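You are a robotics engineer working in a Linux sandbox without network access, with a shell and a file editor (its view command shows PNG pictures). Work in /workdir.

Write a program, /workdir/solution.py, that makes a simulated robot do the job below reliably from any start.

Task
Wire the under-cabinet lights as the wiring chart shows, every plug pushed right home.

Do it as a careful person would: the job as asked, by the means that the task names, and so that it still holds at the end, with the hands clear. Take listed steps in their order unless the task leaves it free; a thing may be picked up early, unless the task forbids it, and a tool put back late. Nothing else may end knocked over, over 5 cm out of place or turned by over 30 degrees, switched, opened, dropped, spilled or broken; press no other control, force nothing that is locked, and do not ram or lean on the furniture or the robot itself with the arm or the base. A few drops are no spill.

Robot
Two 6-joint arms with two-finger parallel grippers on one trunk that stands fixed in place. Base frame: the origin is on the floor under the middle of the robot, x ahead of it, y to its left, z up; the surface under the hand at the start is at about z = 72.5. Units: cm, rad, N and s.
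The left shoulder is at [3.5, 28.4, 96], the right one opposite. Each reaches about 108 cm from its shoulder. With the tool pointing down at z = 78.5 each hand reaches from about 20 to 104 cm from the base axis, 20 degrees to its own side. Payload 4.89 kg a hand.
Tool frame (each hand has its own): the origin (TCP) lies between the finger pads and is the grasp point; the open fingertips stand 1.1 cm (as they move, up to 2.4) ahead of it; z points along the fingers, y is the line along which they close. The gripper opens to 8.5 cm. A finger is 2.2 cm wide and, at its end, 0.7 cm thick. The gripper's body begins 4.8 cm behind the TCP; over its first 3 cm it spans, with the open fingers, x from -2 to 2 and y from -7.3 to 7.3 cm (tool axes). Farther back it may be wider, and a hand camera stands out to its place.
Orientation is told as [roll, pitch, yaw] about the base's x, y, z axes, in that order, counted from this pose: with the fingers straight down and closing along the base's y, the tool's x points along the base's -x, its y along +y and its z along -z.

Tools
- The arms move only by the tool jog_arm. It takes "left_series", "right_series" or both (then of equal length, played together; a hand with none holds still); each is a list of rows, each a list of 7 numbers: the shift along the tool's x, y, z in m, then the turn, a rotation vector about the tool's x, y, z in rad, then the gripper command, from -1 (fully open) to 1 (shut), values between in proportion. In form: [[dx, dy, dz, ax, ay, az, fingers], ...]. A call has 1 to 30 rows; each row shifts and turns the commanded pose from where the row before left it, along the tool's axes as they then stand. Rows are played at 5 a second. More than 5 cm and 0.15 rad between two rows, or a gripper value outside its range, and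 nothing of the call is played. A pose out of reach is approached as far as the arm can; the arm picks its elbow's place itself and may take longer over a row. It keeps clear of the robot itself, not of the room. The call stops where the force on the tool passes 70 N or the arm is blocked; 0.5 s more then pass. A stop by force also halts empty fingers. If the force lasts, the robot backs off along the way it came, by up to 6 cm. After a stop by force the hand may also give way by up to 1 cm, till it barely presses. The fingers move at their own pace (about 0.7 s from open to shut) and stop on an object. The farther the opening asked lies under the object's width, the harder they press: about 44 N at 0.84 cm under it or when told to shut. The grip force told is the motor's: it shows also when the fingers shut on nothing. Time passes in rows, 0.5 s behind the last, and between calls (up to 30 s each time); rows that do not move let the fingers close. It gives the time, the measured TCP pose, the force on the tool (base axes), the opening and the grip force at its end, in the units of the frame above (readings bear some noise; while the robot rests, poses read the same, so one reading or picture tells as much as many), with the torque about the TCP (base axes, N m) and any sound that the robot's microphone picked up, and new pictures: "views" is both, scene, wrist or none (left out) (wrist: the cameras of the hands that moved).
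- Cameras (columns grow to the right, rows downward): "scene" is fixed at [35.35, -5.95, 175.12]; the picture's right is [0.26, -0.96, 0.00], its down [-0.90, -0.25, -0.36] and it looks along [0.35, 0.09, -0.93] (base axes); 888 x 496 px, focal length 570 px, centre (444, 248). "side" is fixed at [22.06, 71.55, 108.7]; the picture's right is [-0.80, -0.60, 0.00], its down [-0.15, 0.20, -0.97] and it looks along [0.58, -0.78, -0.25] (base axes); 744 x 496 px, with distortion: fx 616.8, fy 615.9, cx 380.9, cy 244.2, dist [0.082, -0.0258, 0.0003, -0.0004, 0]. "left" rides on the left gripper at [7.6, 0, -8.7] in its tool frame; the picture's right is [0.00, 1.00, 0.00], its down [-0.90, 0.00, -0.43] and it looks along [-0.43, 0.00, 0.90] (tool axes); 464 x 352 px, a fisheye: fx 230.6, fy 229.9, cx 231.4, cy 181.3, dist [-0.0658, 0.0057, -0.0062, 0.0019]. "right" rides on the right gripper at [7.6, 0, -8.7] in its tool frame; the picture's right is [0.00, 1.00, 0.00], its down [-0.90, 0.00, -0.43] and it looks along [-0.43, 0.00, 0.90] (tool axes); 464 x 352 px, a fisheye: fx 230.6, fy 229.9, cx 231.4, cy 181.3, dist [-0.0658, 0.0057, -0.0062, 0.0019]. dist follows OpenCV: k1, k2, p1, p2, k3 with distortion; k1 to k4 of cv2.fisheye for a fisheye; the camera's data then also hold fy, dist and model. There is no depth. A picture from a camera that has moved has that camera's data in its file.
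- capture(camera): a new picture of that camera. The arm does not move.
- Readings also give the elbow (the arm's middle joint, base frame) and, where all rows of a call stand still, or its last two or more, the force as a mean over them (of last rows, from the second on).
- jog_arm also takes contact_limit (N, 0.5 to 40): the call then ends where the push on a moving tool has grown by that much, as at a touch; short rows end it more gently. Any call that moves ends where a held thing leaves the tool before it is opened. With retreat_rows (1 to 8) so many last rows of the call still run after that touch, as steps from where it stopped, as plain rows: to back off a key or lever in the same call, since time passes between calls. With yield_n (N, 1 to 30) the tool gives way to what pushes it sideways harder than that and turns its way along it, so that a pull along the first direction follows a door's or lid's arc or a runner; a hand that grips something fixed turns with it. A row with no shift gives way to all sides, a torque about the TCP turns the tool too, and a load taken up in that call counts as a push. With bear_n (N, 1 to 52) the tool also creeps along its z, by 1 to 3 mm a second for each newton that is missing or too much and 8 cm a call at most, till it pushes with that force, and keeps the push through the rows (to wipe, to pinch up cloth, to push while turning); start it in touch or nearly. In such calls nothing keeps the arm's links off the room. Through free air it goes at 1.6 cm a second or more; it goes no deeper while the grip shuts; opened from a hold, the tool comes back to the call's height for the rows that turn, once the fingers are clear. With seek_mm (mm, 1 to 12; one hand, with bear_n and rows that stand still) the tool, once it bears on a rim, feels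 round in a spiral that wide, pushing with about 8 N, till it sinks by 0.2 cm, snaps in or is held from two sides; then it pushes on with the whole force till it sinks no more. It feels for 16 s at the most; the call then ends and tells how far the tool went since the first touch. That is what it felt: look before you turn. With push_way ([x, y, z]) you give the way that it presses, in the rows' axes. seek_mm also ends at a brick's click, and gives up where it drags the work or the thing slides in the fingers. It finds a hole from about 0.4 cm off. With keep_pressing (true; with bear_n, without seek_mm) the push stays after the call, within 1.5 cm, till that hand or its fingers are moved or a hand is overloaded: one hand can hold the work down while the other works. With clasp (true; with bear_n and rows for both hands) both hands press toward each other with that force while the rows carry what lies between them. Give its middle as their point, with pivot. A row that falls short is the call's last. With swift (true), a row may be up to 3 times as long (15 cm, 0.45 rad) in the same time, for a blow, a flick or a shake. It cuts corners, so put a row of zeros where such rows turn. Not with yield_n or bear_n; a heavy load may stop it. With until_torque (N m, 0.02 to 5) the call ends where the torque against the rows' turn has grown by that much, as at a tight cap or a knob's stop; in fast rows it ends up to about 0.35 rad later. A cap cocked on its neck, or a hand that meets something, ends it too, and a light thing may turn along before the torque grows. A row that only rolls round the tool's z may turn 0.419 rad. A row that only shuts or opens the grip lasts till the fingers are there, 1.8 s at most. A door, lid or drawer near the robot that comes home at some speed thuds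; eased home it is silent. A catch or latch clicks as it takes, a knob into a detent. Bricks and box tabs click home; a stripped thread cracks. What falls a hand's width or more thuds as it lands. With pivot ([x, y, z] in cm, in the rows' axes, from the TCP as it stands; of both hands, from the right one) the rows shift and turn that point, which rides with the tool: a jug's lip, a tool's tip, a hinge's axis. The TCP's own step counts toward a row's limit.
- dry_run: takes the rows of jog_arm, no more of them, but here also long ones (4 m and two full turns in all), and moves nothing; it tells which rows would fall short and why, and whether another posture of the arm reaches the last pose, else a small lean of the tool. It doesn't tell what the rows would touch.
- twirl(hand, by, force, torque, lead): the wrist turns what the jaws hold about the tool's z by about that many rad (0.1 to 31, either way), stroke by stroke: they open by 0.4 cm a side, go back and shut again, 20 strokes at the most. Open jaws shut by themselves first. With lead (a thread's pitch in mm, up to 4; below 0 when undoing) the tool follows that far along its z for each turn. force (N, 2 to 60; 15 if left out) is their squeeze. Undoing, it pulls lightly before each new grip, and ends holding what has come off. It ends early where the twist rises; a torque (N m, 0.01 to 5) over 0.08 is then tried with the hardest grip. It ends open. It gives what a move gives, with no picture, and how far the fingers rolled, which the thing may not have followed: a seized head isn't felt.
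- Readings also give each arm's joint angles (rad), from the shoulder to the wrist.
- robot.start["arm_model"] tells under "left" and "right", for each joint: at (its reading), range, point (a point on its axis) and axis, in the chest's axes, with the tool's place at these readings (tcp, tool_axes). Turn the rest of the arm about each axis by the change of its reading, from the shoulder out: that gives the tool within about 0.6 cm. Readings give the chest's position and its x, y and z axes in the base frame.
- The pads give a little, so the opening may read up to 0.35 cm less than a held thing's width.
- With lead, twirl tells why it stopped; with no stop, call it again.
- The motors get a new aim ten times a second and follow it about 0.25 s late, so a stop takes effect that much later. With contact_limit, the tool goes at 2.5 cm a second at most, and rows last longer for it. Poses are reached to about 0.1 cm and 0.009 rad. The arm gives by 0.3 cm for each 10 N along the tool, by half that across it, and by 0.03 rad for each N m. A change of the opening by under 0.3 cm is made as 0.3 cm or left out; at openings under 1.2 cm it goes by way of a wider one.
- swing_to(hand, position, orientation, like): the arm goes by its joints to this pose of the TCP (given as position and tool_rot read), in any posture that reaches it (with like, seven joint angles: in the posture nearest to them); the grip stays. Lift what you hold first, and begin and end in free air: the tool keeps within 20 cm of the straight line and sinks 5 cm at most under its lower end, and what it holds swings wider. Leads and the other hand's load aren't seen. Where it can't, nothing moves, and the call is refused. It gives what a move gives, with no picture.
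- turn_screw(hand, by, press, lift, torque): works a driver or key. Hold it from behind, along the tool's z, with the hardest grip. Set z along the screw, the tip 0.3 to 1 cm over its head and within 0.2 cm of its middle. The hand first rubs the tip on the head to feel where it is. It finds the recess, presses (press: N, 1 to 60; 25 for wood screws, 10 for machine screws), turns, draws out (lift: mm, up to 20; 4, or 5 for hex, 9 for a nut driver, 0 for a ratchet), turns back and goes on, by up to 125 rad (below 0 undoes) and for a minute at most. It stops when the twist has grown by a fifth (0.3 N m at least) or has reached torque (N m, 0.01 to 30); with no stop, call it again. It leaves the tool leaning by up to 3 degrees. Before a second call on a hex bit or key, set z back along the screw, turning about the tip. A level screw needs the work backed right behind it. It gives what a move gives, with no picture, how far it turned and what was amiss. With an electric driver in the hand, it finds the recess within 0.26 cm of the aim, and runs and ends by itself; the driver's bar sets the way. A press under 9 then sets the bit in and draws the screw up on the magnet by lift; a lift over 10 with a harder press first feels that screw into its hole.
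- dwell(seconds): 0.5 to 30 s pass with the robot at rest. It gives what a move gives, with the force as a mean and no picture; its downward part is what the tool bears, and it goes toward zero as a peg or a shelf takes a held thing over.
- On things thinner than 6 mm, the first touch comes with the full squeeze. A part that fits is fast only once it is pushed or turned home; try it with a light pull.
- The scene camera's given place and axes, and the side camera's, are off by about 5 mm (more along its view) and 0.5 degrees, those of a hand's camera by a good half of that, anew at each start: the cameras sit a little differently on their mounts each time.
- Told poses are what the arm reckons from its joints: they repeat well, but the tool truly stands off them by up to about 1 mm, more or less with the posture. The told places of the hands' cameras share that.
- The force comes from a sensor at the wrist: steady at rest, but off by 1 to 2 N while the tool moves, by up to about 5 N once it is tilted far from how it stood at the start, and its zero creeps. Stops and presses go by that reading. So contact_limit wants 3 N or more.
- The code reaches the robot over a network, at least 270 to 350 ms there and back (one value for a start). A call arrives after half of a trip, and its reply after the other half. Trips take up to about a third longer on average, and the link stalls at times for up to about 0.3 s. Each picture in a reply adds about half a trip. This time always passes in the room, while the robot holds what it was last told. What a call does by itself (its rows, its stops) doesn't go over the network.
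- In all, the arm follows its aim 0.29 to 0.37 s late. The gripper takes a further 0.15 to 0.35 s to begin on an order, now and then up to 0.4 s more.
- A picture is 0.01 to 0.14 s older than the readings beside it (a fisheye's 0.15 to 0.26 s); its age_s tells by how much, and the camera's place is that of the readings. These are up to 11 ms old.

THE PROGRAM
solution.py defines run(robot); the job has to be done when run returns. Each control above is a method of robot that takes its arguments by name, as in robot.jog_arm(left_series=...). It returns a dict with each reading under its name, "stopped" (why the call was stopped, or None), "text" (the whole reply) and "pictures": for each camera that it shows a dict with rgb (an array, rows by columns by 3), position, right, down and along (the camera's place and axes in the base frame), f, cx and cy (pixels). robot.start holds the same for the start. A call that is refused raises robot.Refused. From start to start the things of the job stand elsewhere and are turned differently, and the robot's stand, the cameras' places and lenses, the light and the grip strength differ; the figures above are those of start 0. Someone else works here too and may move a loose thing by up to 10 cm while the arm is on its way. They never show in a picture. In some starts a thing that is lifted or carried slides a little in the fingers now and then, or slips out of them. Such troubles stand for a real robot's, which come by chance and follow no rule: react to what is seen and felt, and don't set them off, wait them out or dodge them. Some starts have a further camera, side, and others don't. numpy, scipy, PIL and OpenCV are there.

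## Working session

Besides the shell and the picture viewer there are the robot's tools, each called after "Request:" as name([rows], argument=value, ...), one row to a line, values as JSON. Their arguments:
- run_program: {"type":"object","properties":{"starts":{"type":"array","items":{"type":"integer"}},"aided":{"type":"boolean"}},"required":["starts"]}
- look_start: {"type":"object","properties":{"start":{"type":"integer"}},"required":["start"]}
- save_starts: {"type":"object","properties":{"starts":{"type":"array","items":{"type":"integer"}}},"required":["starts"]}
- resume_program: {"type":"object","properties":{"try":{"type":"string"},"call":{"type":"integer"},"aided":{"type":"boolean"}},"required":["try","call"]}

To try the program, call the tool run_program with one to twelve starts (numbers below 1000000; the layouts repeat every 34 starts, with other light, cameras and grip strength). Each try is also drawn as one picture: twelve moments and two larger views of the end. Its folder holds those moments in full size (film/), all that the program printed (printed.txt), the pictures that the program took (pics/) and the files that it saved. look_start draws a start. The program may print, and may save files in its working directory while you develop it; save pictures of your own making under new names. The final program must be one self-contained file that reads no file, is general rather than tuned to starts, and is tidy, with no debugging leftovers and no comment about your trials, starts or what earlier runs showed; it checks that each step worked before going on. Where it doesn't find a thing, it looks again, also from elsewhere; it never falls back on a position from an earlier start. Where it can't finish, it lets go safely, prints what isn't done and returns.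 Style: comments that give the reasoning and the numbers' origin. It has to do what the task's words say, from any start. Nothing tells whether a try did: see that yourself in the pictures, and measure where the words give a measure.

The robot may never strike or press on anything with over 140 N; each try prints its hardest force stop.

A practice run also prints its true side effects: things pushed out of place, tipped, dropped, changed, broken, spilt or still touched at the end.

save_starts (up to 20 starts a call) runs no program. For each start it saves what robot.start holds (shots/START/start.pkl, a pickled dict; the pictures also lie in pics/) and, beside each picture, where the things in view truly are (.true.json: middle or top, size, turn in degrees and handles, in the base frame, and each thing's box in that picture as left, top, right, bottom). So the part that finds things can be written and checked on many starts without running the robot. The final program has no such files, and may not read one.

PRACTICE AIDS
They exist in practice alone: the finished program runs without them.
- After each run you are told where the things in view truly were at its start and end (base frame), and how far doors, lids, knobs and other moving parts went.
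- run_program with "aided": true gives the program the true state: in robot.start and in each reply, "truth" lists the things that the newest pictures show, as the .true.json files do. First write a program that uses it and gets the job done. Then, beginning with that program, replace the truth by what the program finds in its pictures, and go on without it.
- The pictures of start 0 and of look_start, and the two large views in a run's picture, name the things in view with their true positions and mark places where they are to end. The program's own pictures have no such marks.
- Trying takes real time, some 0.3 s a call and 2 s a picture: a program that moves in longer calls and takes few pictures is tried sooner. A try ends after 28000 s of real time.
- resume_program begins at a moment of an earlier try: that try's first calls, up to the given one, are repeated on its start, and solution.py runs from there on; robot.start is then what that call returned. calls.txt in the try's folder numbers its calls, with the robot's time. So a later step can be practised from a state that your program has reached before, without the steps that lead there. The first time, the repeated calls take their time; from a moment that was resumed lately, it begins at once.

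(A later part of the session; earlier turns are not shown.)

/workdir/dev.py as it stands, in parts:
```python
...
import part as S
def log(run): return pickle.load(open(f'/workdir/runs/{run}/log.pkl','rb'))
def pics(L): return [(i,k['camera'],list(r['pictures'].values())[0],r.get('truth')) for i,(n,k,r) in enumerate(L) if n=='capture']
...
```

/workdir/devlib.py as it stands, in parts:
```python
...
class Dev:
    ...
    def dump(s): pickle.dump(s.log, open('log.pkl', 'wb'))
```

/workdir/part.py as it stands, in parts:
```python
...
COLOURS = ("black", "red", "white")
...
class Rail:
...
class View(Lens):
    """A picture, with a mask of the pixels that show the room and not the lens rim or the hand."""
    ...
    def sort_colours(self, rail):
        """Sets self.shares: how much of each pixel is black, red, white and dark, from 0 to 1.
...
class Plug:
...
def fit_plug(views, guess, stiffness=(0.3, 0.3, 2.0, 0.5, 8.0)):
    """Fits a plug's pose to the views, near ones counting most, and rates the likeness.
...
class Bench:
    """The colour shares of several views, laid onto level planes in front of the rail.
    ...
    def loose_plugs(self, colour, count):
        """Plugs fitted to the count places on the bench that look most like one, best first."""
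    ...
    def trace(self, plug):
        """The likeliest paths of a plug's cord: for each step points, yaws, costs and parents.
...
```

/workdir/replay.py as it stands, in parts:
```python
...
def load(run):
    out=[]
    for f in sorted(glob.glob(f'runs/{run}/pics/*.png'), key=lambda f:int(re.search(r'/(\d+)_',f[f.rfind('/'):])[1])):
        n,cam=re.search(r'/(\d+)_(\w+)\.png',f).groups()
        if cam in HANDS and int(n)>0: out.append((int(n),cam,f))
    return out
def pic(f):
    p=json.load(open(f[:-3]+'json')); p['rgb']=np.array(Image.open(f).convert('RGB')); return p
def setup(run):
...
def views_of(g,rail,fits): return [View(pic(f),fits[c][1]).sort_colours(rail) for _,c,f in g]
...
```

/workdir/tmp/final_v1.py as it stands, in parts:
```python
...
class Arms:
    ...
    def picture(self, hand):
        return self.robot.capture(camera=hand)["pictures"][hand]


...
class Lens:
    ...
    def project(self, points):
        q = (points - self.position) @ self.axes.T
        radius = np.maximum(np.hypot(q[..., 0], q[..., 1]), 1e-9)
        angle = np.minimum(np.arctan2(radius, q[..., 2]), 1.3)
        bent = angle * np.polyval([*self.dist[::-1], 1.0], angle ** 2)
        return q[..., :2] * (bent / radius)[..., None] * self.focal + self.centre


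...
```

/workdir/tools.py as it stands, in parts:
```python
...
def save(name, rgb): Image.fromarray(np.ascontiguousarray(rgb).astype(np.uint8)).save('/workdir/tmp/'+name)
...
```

View /workdir/tmp/a.png

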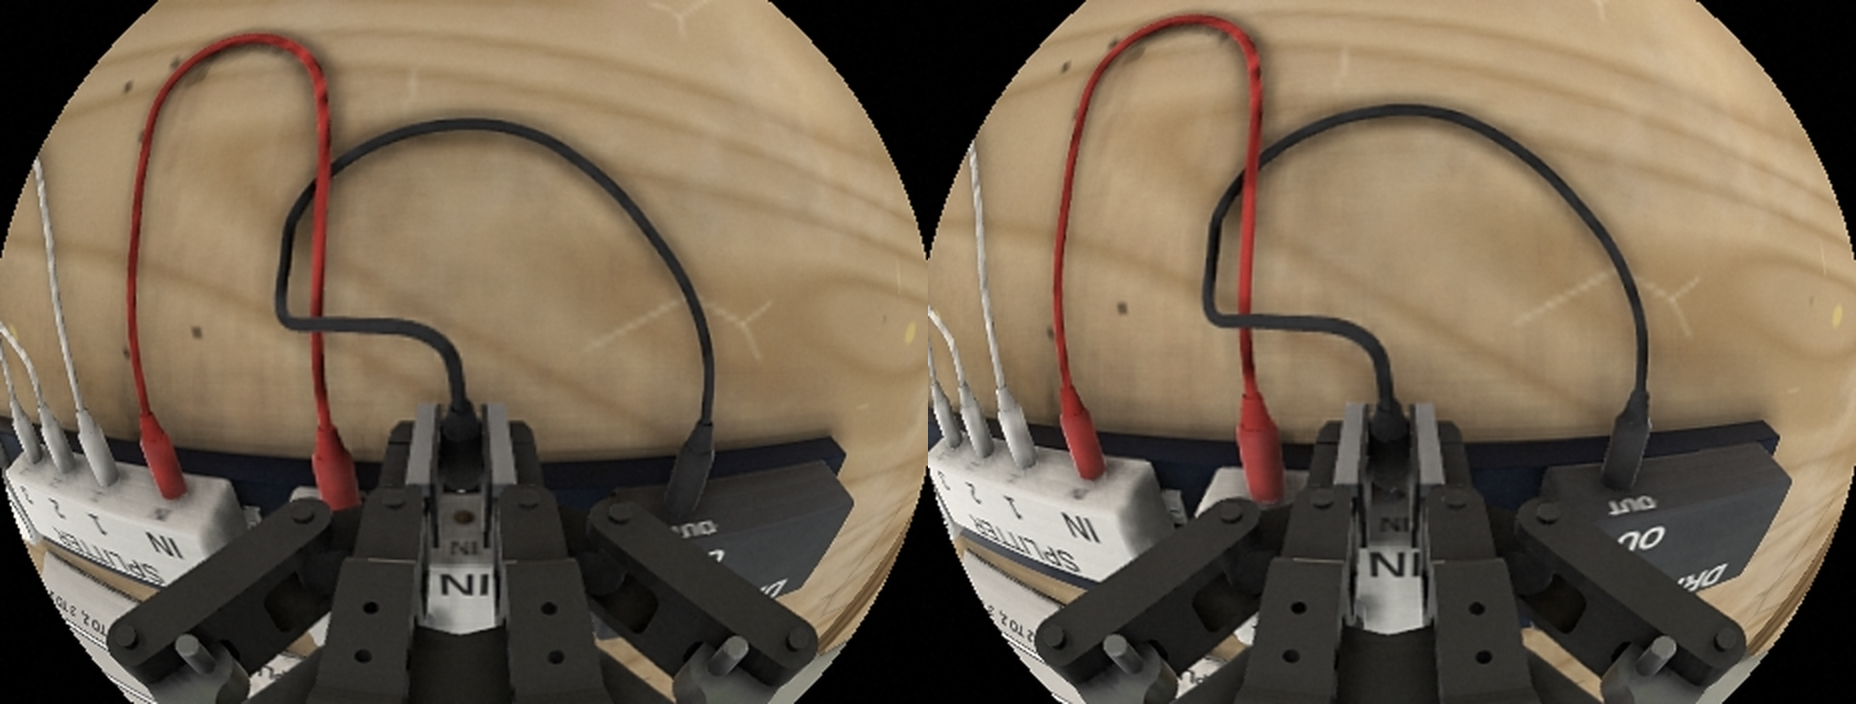

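```bash
cd /workdir && cat replay.py t8.py sheet.py; ls runs/023_start137840/pics | sed -n 1,12p; ls runs/023_start137840/pics | wc -l; ls runs/024_start137840; nproc; free -g | head -2
```

```text
"""Rebuilds the surveys of a clean run from its pictures."""
import glob, json, re, sys, numpy as np
from PIL import Image
from part import *
np.set_printoptions(suppress=True, precision=2, linewidth=200)
def load(run):
    out=[]
    for f in sorted(glob.glob(f'runs/{run}/pics/*.png'), key=lambda f:int(re.search(r'/(\d+)_',f[f.rfind('/'):])[1])):
        n,cam=re.search(r'/(\d+)_(\w+)\.png',f).groups()
        if cam in HANDS and int(n)>0: out.append((int(n),cam,f))
    return out
def pic(f):
    p=json.load(open(f[:-3]+'json')); p['rgb']=np.array(Image.open(f).convert('RGB')); return p
def setup(run):
    P=load(run)
    rail,_=find_rail([View(pic(f),np.zeros(6)) for _,_,f in P[:2]])
    fits={}
    for h in HANDS:
        s=[]
        for _,c,f in P[2:10]:
            if c==h: v=View(pic(f),np.zeros(6)); s.append((v.picture,find_holes(v,rail,1.5)))
        fits[h]=fit_rail(s,rail)
    l,r=fits['left'][0],fits['right'][0]
    rail=Rail((l.origin+r.origin)/2,(l.yaw+r.yaw)/2)
    groups=[];last=-99
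    for n,c,f in P[10:]:
        if json.load(open(f[:-3]+'json'))['position'][2]<98: last=-99; continue
        if n-last>5: groups.append([])
        groups[-1].append((n,c,f)); last=n
    return rail,fits,groups
def views_of(g,rail,fits): return [View(pic(f),fits[c][1]).sort_colours(rail) for _,c,f in g]
def plan(views,rail,leads,text,box=(-28,3,-6,34),k=10):
    X,Y=np.meshgrid(np.arange(box[1],box[0],-1/k),np.arange(box[3],box[2],-1/k),indexing='ij')
    g=rail.point(X,Y,1.2);tot=0;W=1e-30
    for v in views:
        c,s=v.warp(g);w=s/np.linalg.norm(g-v.position,axis=2)**16;tot=tot+c*w[...,None];W=W+w
    im=np.ascontiguousarray(np.clip(tot/W[...,None],0,255).astype(np.uint8))
    def px(p):
        q=rail.local(p);return tuple(int(round(c)) for c in((box[3]-q[1])*k,(box[1]-q[0])*k))
    for i,l in enumerate(leads):
        col=[(0,200,255),(0,160,0),(255,0,255),(0,0,255),(255,100,0)][i%5]
        for p in l.cord: cv2.circle(im,px(p),1,col,-1)
        for p in l.plugs: cv2.arrowedLine(im,px(p.point(-1.25)),px(p.point(2.25)),col,1,tipLength=0.25)
    cv2.putText(im,text,(4,im.shape[0]-6),0,0.7,(255,255,0),2)
    return im
import pickle, glob, sys, numpy as np
from part import *
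np.set_printoptions(suppress=True, precision=2, linewidth=200)
def states(f):
    L=pickle.load(open(f,'rb')); pics=[]
    for name,kw,r in L[1:]:
        if name=='capture': pics.append((kw['camera'],r['pictures'][kw['camera']]))
        if name=='state':
            rail=Rail(*r['rail'])
            yield r,rail,(lambda p=pics[-r['views']:],r=r,rail=rail:[View(x,r['mounts'][h]).sort_colours(rail) for h,x in p])
if __name__=='__main__':
    for r,rail,mk in states('runs/021_start132/log.pkl'):
        if 5<=r['n']<=12:
            B=Bench.__new__(Bench); B.views,B.rail=mk(),rail
            print(r['n'],r['views'],[(i,round(B.plug_at(i).match,2)) for i in (0,1)], sorted(r['filled']))
import sys,glob
from tools import *
run=sys.argv[1]; idx=[int(a) for a in sys.argv[2:]]
fs=sorted(glob.glob(f'runs/{run}/plan*.png'))
if idx: fs=[fs[i] for i in idx]
save('a.png',grid([np.array(Image.open(f)) for f in fs],2 if len(fs)<=8 else 3))
000_left.json
000_left.png
000_right.json
000_right.png
000_scene.json
000_scene.png
000_side.json
000_side.png
002_left.json
002_left.png
003_right.json
003_right.png
658
calls.txt
film
film.png
log.pkl
pics
plan00.png
plan01.png
plan02.png
plan03.png
plan04.png
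plan05.png
plan06.png
plan07.png
plan08.png
plan09.png
plan10.png
plan11.png
printed.txt
solution.py
trace.txt
2
               total        used        free      shared  buff/cache   available
Mem:               3           0           3           0           0           3
```

```bash
cd /workdir && grep -h "close" runs/*/trace.txt | python -c "
import sys,re,collections
c=collections.Counter()
for l in sys.stdin:
    m=re.search(r'tilt (\d+)',l)
    if m: c[int(m[1])]+=1
print(sorted(c.items()))
"; grep -n "LOG\|SHOW\|PEEK" src/f_job.py | cut -c1-200; grep -H "close" runs/*/trace.txt | grep -E "tilt ([0-7][0-9]|8[0-4])" | cut -c1-160
```

```text
[(80, 1), (83, 1), (84, 1), (85, 2), (87, 6), (88, 5), (89, 10), (90, 246), (100, 1), (101, 1)]
95:            LOG('calib', [(f[0].origin.round(2), round(f[0].yaw, 4), len(f[2]), f[2].max().round(2)) for f in fits.values()])
119:            SHOW(self, views)
250:        LOG('close', seen.centre.round(2), round(seen.yaw, 2), 'moved', (seen.centre - plug.centre).round(2), 'match %.2f' % seen.match, TRUTH(seen))
277:        LOG('touch %.2f' % height)
288:        LOG('grip %.2f' % width, arms.measured(hand).round(2), arms.force(hand), arms.reading[hand + '_grasp_force'], TRUTH(target))
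317:        LOG('LAY', spot.centre.round(1))
336:            LOG('HOOKED', arms.measured(hand).round(1), arms.force(hand))
349:        LOG('feel', np.round(forces, 1))
373:            LOG('poke', (sideways, upward), 'short %.2f' % short, 'off', (arms.measured(hand) - home)[1:].round(2), arms.force(hand), arms.heard('snap'), TRUTH(self.home_plug(hand, index)))
376:                LOG('push', 'short %.2f' % ((home - arms.measured(hand))[:3] @ ahead), arms.force(hand), arms.heard('snap'), TRUTH(self.home_plug(hand, index)))
409:        LOG('press', arms.opening(hand), (arms.measured(hand) - low).round(2), arms.force(hand), arms.heard('snap'))
417:        LOG('UNPLUG', plug.socket)
461:        LOG('DRAW', hold.centre.round(1), round(hold.yaw, 2), grasp, 'by %.1f' % length)
466:            LOG('DRAW stopped')
475:        LOG('MOVE', plug.colour, plug.centre.round(1), round(plug.yaw, 2), '->', index, hand, move.grasp, 'sure %.0f' % plug.sureness, 'cost %.1f' % move.cost)
559:                LOG("SETBACK", setback)
runs/010_start2/trace.txt: 1587 c798 close [54.22 11.06 73.23] 2.05 moved [-0.02  0.21  0.05] match 0.98 err(0.27 -0.05 -0.17 a-0 tilt 101)
runs/010_start2/trace.txt: 1679 c838 close [79.83  6.45 73.23] -0.74 moved [ 0.12 -0.09  0.09] match 0.99 err(-0.01 0.06 -0.07 a-3 tilt 100)
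runs/014_start13/trace.txt:  196 c96 close [73.39 17.35 73.15] -2.14 moved [ 0.14 -0.23 -0.12] match 0.96 err(0.13 0.07 -0.15 a4 tilt 84)
runs/019_start111/trace.txt:  656 c268 close [78.56  1.26 73.15] 0.58 moved [-0.02  0.09 -0.21] match 0.95 err(-0.00 0.07 -0.15 a-1 tilt 83)
runs/024_start137840/trace.txt:  511 c212 close [81.79 15.87 73.15] 0.58 moved [ 0.06  0.09 -0.09] match 0.97 err(0.11 0.01 -0.25 a0 tilt 80)
```

```bash
cd /workdir && cat src/[a-m]_*.py | grep -vE '^\s*(LOG|SHOW|PEEK)\(' > part.py && cat > t9.py <<'E'
from replay import *
rail,fits,groups=setup('023_start137840')
print(rail, len(groups))
for k in (7,8,9,10,11,12,20):
    g=groups[k]; V=views_of(g,rail,fits); B=Bench(V,rail)
    for p in B.loose_plugs('black',2)[:2]:
        q=fit_plug(V,p,stiffness=(0.3,0.3,0.3,0.5,0.5)); q=fit_plug(V,q,stiffness=(0.3,0.3,0.3,0.5,0.5))
        print(k,g[0][0],len(g),p.centre,'yaw %.0f rise %.0f m %.2f'%(np.degrees(p.yaw),np.degrees(p.rise),p.match),'|',q.centre,'yaw %.0f rise %.0f m %.2f'%(np.degrees(q.yaw),np.degrees(q.rise),q.match))
E
python t9.py
```

```text
Rail(origin=array([87.87,  5.26, 72.48]), yaw=np.float64(0.0003618192090546443)) 40
7 209 4 [77.46 29.71 73.09] yaw 38 rise -5 m 0.93 | [77.48 29.73 73.06] yaw 39 rise -8 m 0.93
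7 209 4 [79.44 20.58 73.22] yaw 40 rise -5 m 0.92 | [79.45 20.55 73.33] yaw 41 rise -14 m 0.93
8 233 4 [77.34 29.28 73.14] yaw 49 rise -2 m 0.92 | [77.35 29.3  73.11] yaw 49 rise -5 m 0.92
8 233 4 [82.35 13.41 73.39] yaw 2 rise -9 m 0.87 | [82.49 13.44 73.3 ] yaw 3 rise -20 m 0.88
9 257 4 [82.36 13.45 73.31] yaw 3 rise -10 m 0.85 | [82.58 13.5  73.15] yaw 3 rise -25 m 0.88
9 257 4 [81.89 13.42 73.39] yaw -189 rise 5 m 0.79 | [82.06 13.45 73.43] yaw -187 rise 25 m 0.81
10 276 4 [79.25 15.02 73.02] yaw 8 rise -3 m 0.92 | [79.28 15.04 72.93] yaw 9 rise -8 m 0.92
10 276 4 [86.33 24.74 73.03] yaw -105 rise 7 m 0.22 | [86.07 24.73 73.39] yaw -114 rise 20 m 0.23
11 311 8 [78.53 17.82 73.51] yaw -1 rise -17 m 0.92 | [78.57 17.84 73.4 ] yaw 0 rise -24 m 0.93
11 311 8 [86.38 24.05 73.28] yaw -99 rise -1 m 0.19 | [86.17 23.79 73.8 ] yaw -81 rise -41 m 0.27
12 350 8 [79.72 17.93 73.45] yaw 2 rise -17 m 0.90 | [79.76 17.94 73.34] yaw 2 rise -25 m 0.91
12 350 8 [86.27 24.19 73.39] yaw -102 rise 0 m 0.19 | [86.14 24.19 73.59] yaw -103 rise 4 m 0.22
20 659 8 [79.47 17.87 73.6 ] yaw 2 rise -19 m 0.90 | [79.5  17.88 73.49] yaw 2 rise -26 m 0.91
20 659 8 [86.34 24.07 73.3 ] yaw -99 rise 0 m 0.19 | [86.28 24.07 73.39] yaw -99 rise -0 m 0.20
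```

```bash
cd /workdir && cat > t10.py <<'E'
"""Collects, for every close look of the aided logs, the survey views + close view + truth."""
import pickle, glob, sys, numpy as np, re
from part import *
np.set_printoptions(suppress=True, precision=2, linewidth=200)
def cases(run):
    L=pickle.load(open(f'runs/{run}/log.pkl','rb')); pics=[]; st=None
    closes={}
    for l in open(f'runs/{run}/trace.txt'):
        m=re.match(r'\s*\d+ c(\d+) close \[([^\]]*)\] (\S+) ',l)
        if m: closes[int(m[1])]=(np.array(m[2].split(),float),float(m[3]))
    for i,(name,kw,r) in enumerate(L):
        if name=='capture': pics.append((kw['camera'],r['pictures'][kw['camera']]))
        if name=='state': st=(r,pics[-r['views']:])
        if i in closes and name=='capture' and r.get('truth') and st:
            t=r['truth']; t=t['things'] if isinstance(t,dict) else t
            t=[x for x in t if 'plug' in x['name']]
            c,yaw=closes[i]
            t=min(t,key=lambda x:np.linalg.norm(np.array(x['centre'])-c))
            yield st[0],st[1],pics[-1],c,yaw,t
if __name__=='__main__':
    out=[]
    for f in sorted(glob.glob('runs/0[12]*/log.pkl')):
        run=f.split('/')[1]
        try:
            for r,sv,cl,c,yaw,t in cases(run):
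                rail=Rail(*r['rail'])
                V=[View(x,r['mounts'][h]).sort_colours(rail) for h,x in sv]
                C=View(cl[1],r['mounts'][cl[0]]).sort_colours(rail)
                g=Plug(t['name'].split()[0],c,yaw)
                a=fit_plug(V,g)
                b=fit_plug(V,a,stiffness=(0.3,0.3,0.3,0.5,0.5))
                out.append((run,g.colour,t['tilt'],t['centre'][2],np.degrees(a.rise),a.centre[2],np.degrees(b.rise),b.centre[2],b.match,len(V)))
        except Exception as e: print(run,repr(e))
    pickle.dump(out,open('tmp/tilt.pkl','wb'))
    for col in COLOURS:
        A=np.array([o[2:] for o in out if o[1]==col and abs(o[2]-90)<=1])
        print(col,len(A),'stiff rise',A[:,2].mean().round(1),A[:,2].std().round(1),'max',abs(A[:,2]).max().round(1),'free',A[:,4].mean().round(1),A[:,4].std().round(1),abs(A[:,4]).max().round(1),'z',(A[:,3]-A[:,1]).mean().round(2),(A[:,3]-A[:,1]).std().round(2))
    for o in out:
        if abs(o[2]-90)>1: print(o[:2],np.array(o[2:]))
E
time python t10.py
```

```text
012_start4 FileNotFoundError(2, 'No such file or directory')
013_start4 FileNotFoundError(2, 'No such file or directory')
black 50 stiff rise -3.1 2.8 max 10.7 free -7.9 7.4 26.2 z -0.07 0.16
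red 54 stiff rise 1.0 1.0 max 4.3 free 1.7 2.8 11.9 z 0.11 0.12
white 152 stiff rise 2.0 1.2 max 4.9 free 2.9 1.7 7.5 z 0.18 0.14
('010_start2', 'red') [101.    73.4    7.51  73.26  14.92  73.36   0.94   8.  ]
('010_start2', 'red') [100.    73.3    4.28  73.18   8.43  73.27   0.9    8.  ]
('014_start13', 'black') [84.   73.3  -3.5  73.26 -8.31 73.22  0.9   4.  ]
('015_start59', 'red') [87.   73.2  -0.83 73.23 -0.92 73.23  0.93  4.  ]
('015_start67', 'black') [87.   73.2  -0.58 73.35 -0.97 73.4   0.93  4.  ]
('016_start73', 'white') [87.   73.2  -0.63 73.44 -0.54 73.46  0.96  4.  ]
('016_start73', 'white') [88.   73.2   0.4  73.37  1.27 73.41  0.95  4.  ]
('016_start73', 'white') [85.   73.2  -1.57 73.29 -2.31 73.28  0.78  8.  ]
('019_start109', 'white') [88.   73.2   0.42 73.21  0.55 73.21  0.95  4.  ]
('019_start111', 'white') [83.   73.3  -2.97 73.36 -3.   73.36  0.94  4.  ]
('019_start113', 'black') [88.   73.2  -1.96 73.17 -4.93 73.14  0.9   4.  ]
('019_start113', 'black') [87.   73.2  -0.54 73.13 -1.98 73.12  0.91  4.  ]
('019_start113', 'black') [88.   73.2   0.49 73.14  1.09 73.14  0.9   4.  ]
('021_start132', 'white') [88.   73.2   1.52 73.04  1.87 73.04  0.95  4.  ]
('021_start132', 'white') [85.   73.2  -1.29 73.1  -1.43 73.1   0.86  4.  ]
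('021_start133', 'white') [87.   73.2   0.57 73.38  1.81 73.43  0.94  4.  ]
('021_start134', 'white') [87.   73.2  -0.14 73.17 -0.14 73.17  0.95  4.  ]
('024_start137840', 'black') [ 80.    73.4   -7.26  73.27 -14.6   73.1    0.93   4.  ]
real	0m29.697s
user	0m27.231s
sys	0m1.024s
```

```bash
cd /workdir && sed -n 205,256p runs/023_start137840/calls.txt | tr '\n' ';' | sed 's/jog_arm/j/g; s/capture/C/g; s/ s / /g'; cat > solution.py <<'E'
import numpy as np
def run(robot):
    def show(tag):
        r = robot.capture(camera="left")
        t = r.get("truth"); t = t["things"] if isinstance(t, dict) else t
        if tag == 0:
            for x in t or []:
                if "black plug" in x["name"]: print(tag, x)
    def go(dx, dy, dz):
        n = int(np.ceil(np.linalg.norm([dx, dy, dz]) / 4.5))
        robot.jog_arm(left_series=[[dx/n/100, dy/n/100, dz/n/100, 0, 0, 0, 0.388]] * n + [[0, 0, 0, 0, 0, 0, 0.388]])
    show(0)
    go(0, 0, -4.4); show(1)
    go(0, 12, 0); show(2)
    go(0, -5, 0); show(3)
    go(0, -14, 0); show(4)
    go(0, -5, 0); show(5)
E
```

```text
205 503.2 j;206 506.1 j;207 507.3 j;208 509.7 j;209 513.3 j;210 519.5 j;211 521.2 j;212 522.6 j;213 526.6 j;214 527.8 j;215 530.2 j;216 536.4 j;217 539.1 j;218 539.5 C;219 540.0 C;220 542.4 j;221 542.8 C;222 543.3 C;223 552.0 j;224 553.4 j;225 554.6 j;226 557.8 j;227 560.3 j;228 561.5 j;229 563.7 j;230 566.5 j;231 567.7 j;232 569.9 j;233 574.1 j;234 578.0 j;235 580.8 j;236 581.2 C;237 581.7 C;238 584.1 j;239 584.4 C;240 585.0 C;241 593.6 j;242 595.0 j;243 595.4 C;244 596.7 j;245 599.9 j;246 602.1 j;247 605.3 j;248 607.5 j;249 610.3 j;250 613.9 j;251 617.2 j;252 619.0 j;253 620.5 j;254 624.8 j;255 626.2 j;256 628.4 j;
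```

Request:
resume_program(try="023_start137840", call=317, aided=true)

```text
start 137840: the program ran to its end; ended at 794 s after 11 calls; force stops 0; side effects: none; picture: runs/026_start137840/film.png
truly, at the start (base frame, cm): black lead middle [70.0, 24.6, 72.8]; black plug middle [77.7, 30.2, 73.1], turned -72.0 degrees; black plug middle [79.0, 25.0, 73.2], turned -67.0 degrees; red lead middle [74.1, 22.7, 72.9]; red plug middle [83.3, 19.7, 73.1], turned -127.0 degrees; red plug middle [79.7, 14.9, 73.1], turned -125.0 degrees; white lead middle [68.3, -9.6, 72.8]; white plug middle [79.6, -6.0, 73.1], turned -98.0 degrees; white plug middle [78.3, -15.9, 73.1], turned -99.0 degrees; white lead middle [72.9, -14.2, 72.7]; white plug middle [84.0, -10.0, 73.1], turned -94.0 degrees; white plug middle [83.2, -20.0, 73.1], turned -94.0 degrees; white lead middle [70.9, -36.6, 72.7]; white plug middle [81.1, -30.6, 73.1], turned -84.0 degrees; white plug middle [82.1, -40.5, 73.1], turned -84.0 degrees
truly, at the end (base frame, cm): black lead middle [76.8, 18.5, 74.0]; black plug middle [86.7, 24.1, 75.7], turned -90.0 degrees; black plug middle [79.7, 18.0, 73.6], turned -68.0 degrees; red lead middle [77.7, 9.4, 74.3]; red plug middle [86.7, 12.5, 75.7], turned -90.0 degrees; red plug middle [86.6, 5.3, 75.7], turned -91.0 degrees; white lead middle [76.6, -7.9, 73.9]; white plug middle [86.7, 1.1, 75.7], turned -90.0 degrees; white plug middle [86.7, -16.5, 75.7], turned -90.0 degrees; white lead middle [78.2, -15.9, 74.1]; white plug middle [86.7, -2.5, 75.7], turned -90.0 degrees; white plug middle [86.7, -26.0, 75.7], turned -90.0 degrees; white lead middle [79.2, -20.3, 74.6]; white plug middle [86.7, -6.2, 75.7], turned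 -89.0 degrees; white plug middle [86.7, -35.5, 75.7], turned -91.0 degrees; wiring chart middle [115.4, -3.4, 85.8], turned -97.0 degrees
0 {'name': 'black plug', 'centre': [86.7, 24.1, 75.7], 'size': [1.3, 1.3, 4.5], 'yaw': -90.0, 'tilt': 90, 'foot_top_z': [75.0, 76.4]}
0 {'name': 'black plug', 'centre': [79.7, 18.0, 73.6], 'size': [1.3, 1.3, 4.5], 'yaw': -68.0, 'tilt': 67, 'foot_top_z': [71.9, 75.2]}
```

Request:
resume_program(try="023_start137840", call=242, aided=true)

```text
start 137840: the program ran to its end; ended at 607 s after 11 calls; force stops 0; side effects: none; picture: runs/027_start137840/film.png
truly, at the start (base frame, cm): black lead middle [70.0, 24.6, 72.8]; black plug middle [77.7, 30.2, 73.1], turned -72.0 degrees; black plug middle [79.0, 25.0, 73.2], turned -67.0 degrees; red lead middle [74.1, 22.7, 72.9]; red plug middle [83.3, 19.7, 73.1], turned -127.0 degrees; red plug middle [79.7, 14.9, 73.1], turned -125.0 degrees; white lead middle [68.3, -9.6, 72.8]; white plug middle [79.6, -6.0, 73.1], turned -98.0 degrees; white plug middle [78.3, -15.9, 73.1], turned -99.0 degrees; white lead middle [72.9, -14.2, 72.7]; white plug middle [84.0, -10.0, 73.1], turned -94.0 degrees; white plug middle [83.2, -20.0, 73.1], turned -94.0 degrees; white lead middle [70.9, -36.6, 72.7]; white plug middle [81.1, -30.6, 73.1], turned -84.0 degrees; white plug middle [82.1, -40.5, 73.1], turned -84.0 degrees
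truly, at the end (base frame, cm): black lead middle [74.9, 20.9, 73.6]; black plug middle [86.7, 24.1, 75.7], turned -90.0 degrees; black plug middle [79.2, 15.1, 73.2], turned -80.0 degrees; red lead middle [78.2, 10.7, 74.3]; red plug middle [86.7, 12.5, 75.7], turned -90.0 degrees; red plug middle [86.6, 5.3, 75.7], turned -91.0 degrees; white lead middle [76.6, -7.9, 73.9]; white plug middle [86.7, 1.1, 75.7], turned -90.0 degrees; white plug middle [86.7, -16.5, 75.7], turned -90.0 degrees; white lead middle [78.2, -15.9, 74.1]; white plug middle [86.7, -2.5, 75.7], turned -90.0 degrees; white plug middle [86.7, -26.0, 75.7], turned -90.0 degrees; white lead middle [79.2, -20.3, 74.6]; white plug middle [86.7, -6.2, 75.7], turned -89.0 degrees; white plug middle [86.7, -35.5, 75.7], turned -91.0 degrees; wiring chart middle [115.4, -3.4, 85.8], turned -97.0 degrees
0 {'name': 'black plug', 'centre': [86.7, 24.1, 75.7], 'size': [1.3, 1.3, 4.5], 'yaw': -90.0, 'tilt': 90, 'foot_top_z': [75.0, 76.4]}
0 {'name': 'black plug', 'centre': [79.2, 15.1, 73.2], 'size': [1.3, 1.3, 4.5], 'yaw': -80.0, 'tilt': 89, 'foot_top_z': [72.5, 73.8]}
```

```bash
cd /workdir && cp tmp/final_v1.py solution.py; ls runs/026_start137840/pics runs/027_start137840/pics; cat > t11.py <<'E'
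from replay import *
rail,fits,groups=setup('023_start137840')
ims=[]
for run,c,yaw in (('026_start137840',[79.7,17.95,73.3],0.03),('027_start137840',[77.4,29.3,73.15],0.85)):
    fs=[f for n,cam,f in load(run) if cam=='left']
    V=[View(pic(f),fits['left'][1]).sort_colours(rail) for f in fs][-6:]
    g=Plug('black',np.array(c),yaw)
    row=[]
    for v in V:
        u=v.project(g.centre).round().astype(int); row.append(cv2.resize(v.picture['rgb'][u[1]-45:u[1]+45,u[0]-45:u[0]+45],(270,270),interpolation=cv2.INTER_CUBIC))
    ims.append(np.hstack(row))
    for sel in ((2,5),(3,4),(1,2,5),(0,2,5)):
        q=g
        for _ in range(2): q=fit_plug([V[i] for i in sel],q,stiffness=(0.3,0.3,0.3,0.5,0.5))
        print(run,sel,q.centre,'yaw %.0f rise %.0f m %.2f'%(np.degrees(q.yaw),np.degrees(q.rise),q.match))
Image.fromarray(np.vstack(ims)).save('tmp/a.png')
E
python t11.py
```

```text
runs/026_start137840/pics:
365_left.json
365_left.png
367_left.json
367_left.png
369_left.json
369_left.png
371_left.json
371_left.png
373_left.json
373_left.png
375_left.json
375_left.png

runs/027_start137840/pics:
285_left.json
285_left.png
287_left.json
287_left.png
289_left.json
289_left.png
291_left.json
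291_left.png
293_left.json
293_left.png
295_left.json
295_left.png
026_start137840 (2, 5) [79.76 17.9  73.49] yaw 2 rise -23 m 0.92
026_start137840 (3, 4) [79.74 17.89 73.52] yaw 3 rise -22 m 0.95
026_start137840 (1, 2, 5) [79.74 17.9  73.5 ] yaw 2 rise -22 m 0.94
026_start137840 (0, 2, 5) [79.75 17.9  73.54] yaw 3 rise -21 m 0.95
027_start137840 (2, 5) [77.17 30.56 71.44] yaw 21 rise -74 m 0.33
027_start137840 (3, 4) [76.72 30.43 72.84] yaw 59 rise -62 m 0.34
027_start137840 (1, 2, 5) [76.95 30.74 72.03] yaw 49 rise -69 m 0.32
027_start137840 (0, 2, 5) [76.99 30.39 72.13] yaw 34 rise -66 m 0.29
```

```bash
cd /workdir && sed -i 's/\[77.4,29.3,73.15\],0.85/[79.2,15.05,73.15],0.17/' t11.py && python t11.py
```

```text
026_start137840 (2, 5) [79.76 17.9  73.49] yaw 2 rise -23 m 0.92
026_start137840 (3, 4) [79.74 17.89 73.52] yaw 3 rise -22 m 0.95
026_start137840 (1, 2, 5) [79.74 17.9  73.5 ] yaw 2 rise -22 m 0.94
026_start137840 (0, 2, 5) [79.75 17.9  73.54] yaw 3 rise -21 m 0.95
027_start137840 (2, 5) [79.21 15.04 73.14] yaw 8 rise -1 m 0.94
027_start137840 (3, 4) [79.26 15.06 73.09] yaw 9 rise -1 m 0.95
027_start137840 (1, 2, 5) [79.22 15.03 73.16] yaw 9 rise 0 m 0.95
027_start137840 (0, 2, 5) [79.22 15.06 73.2 ] yaw 9 rise 2 m 0.96
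```

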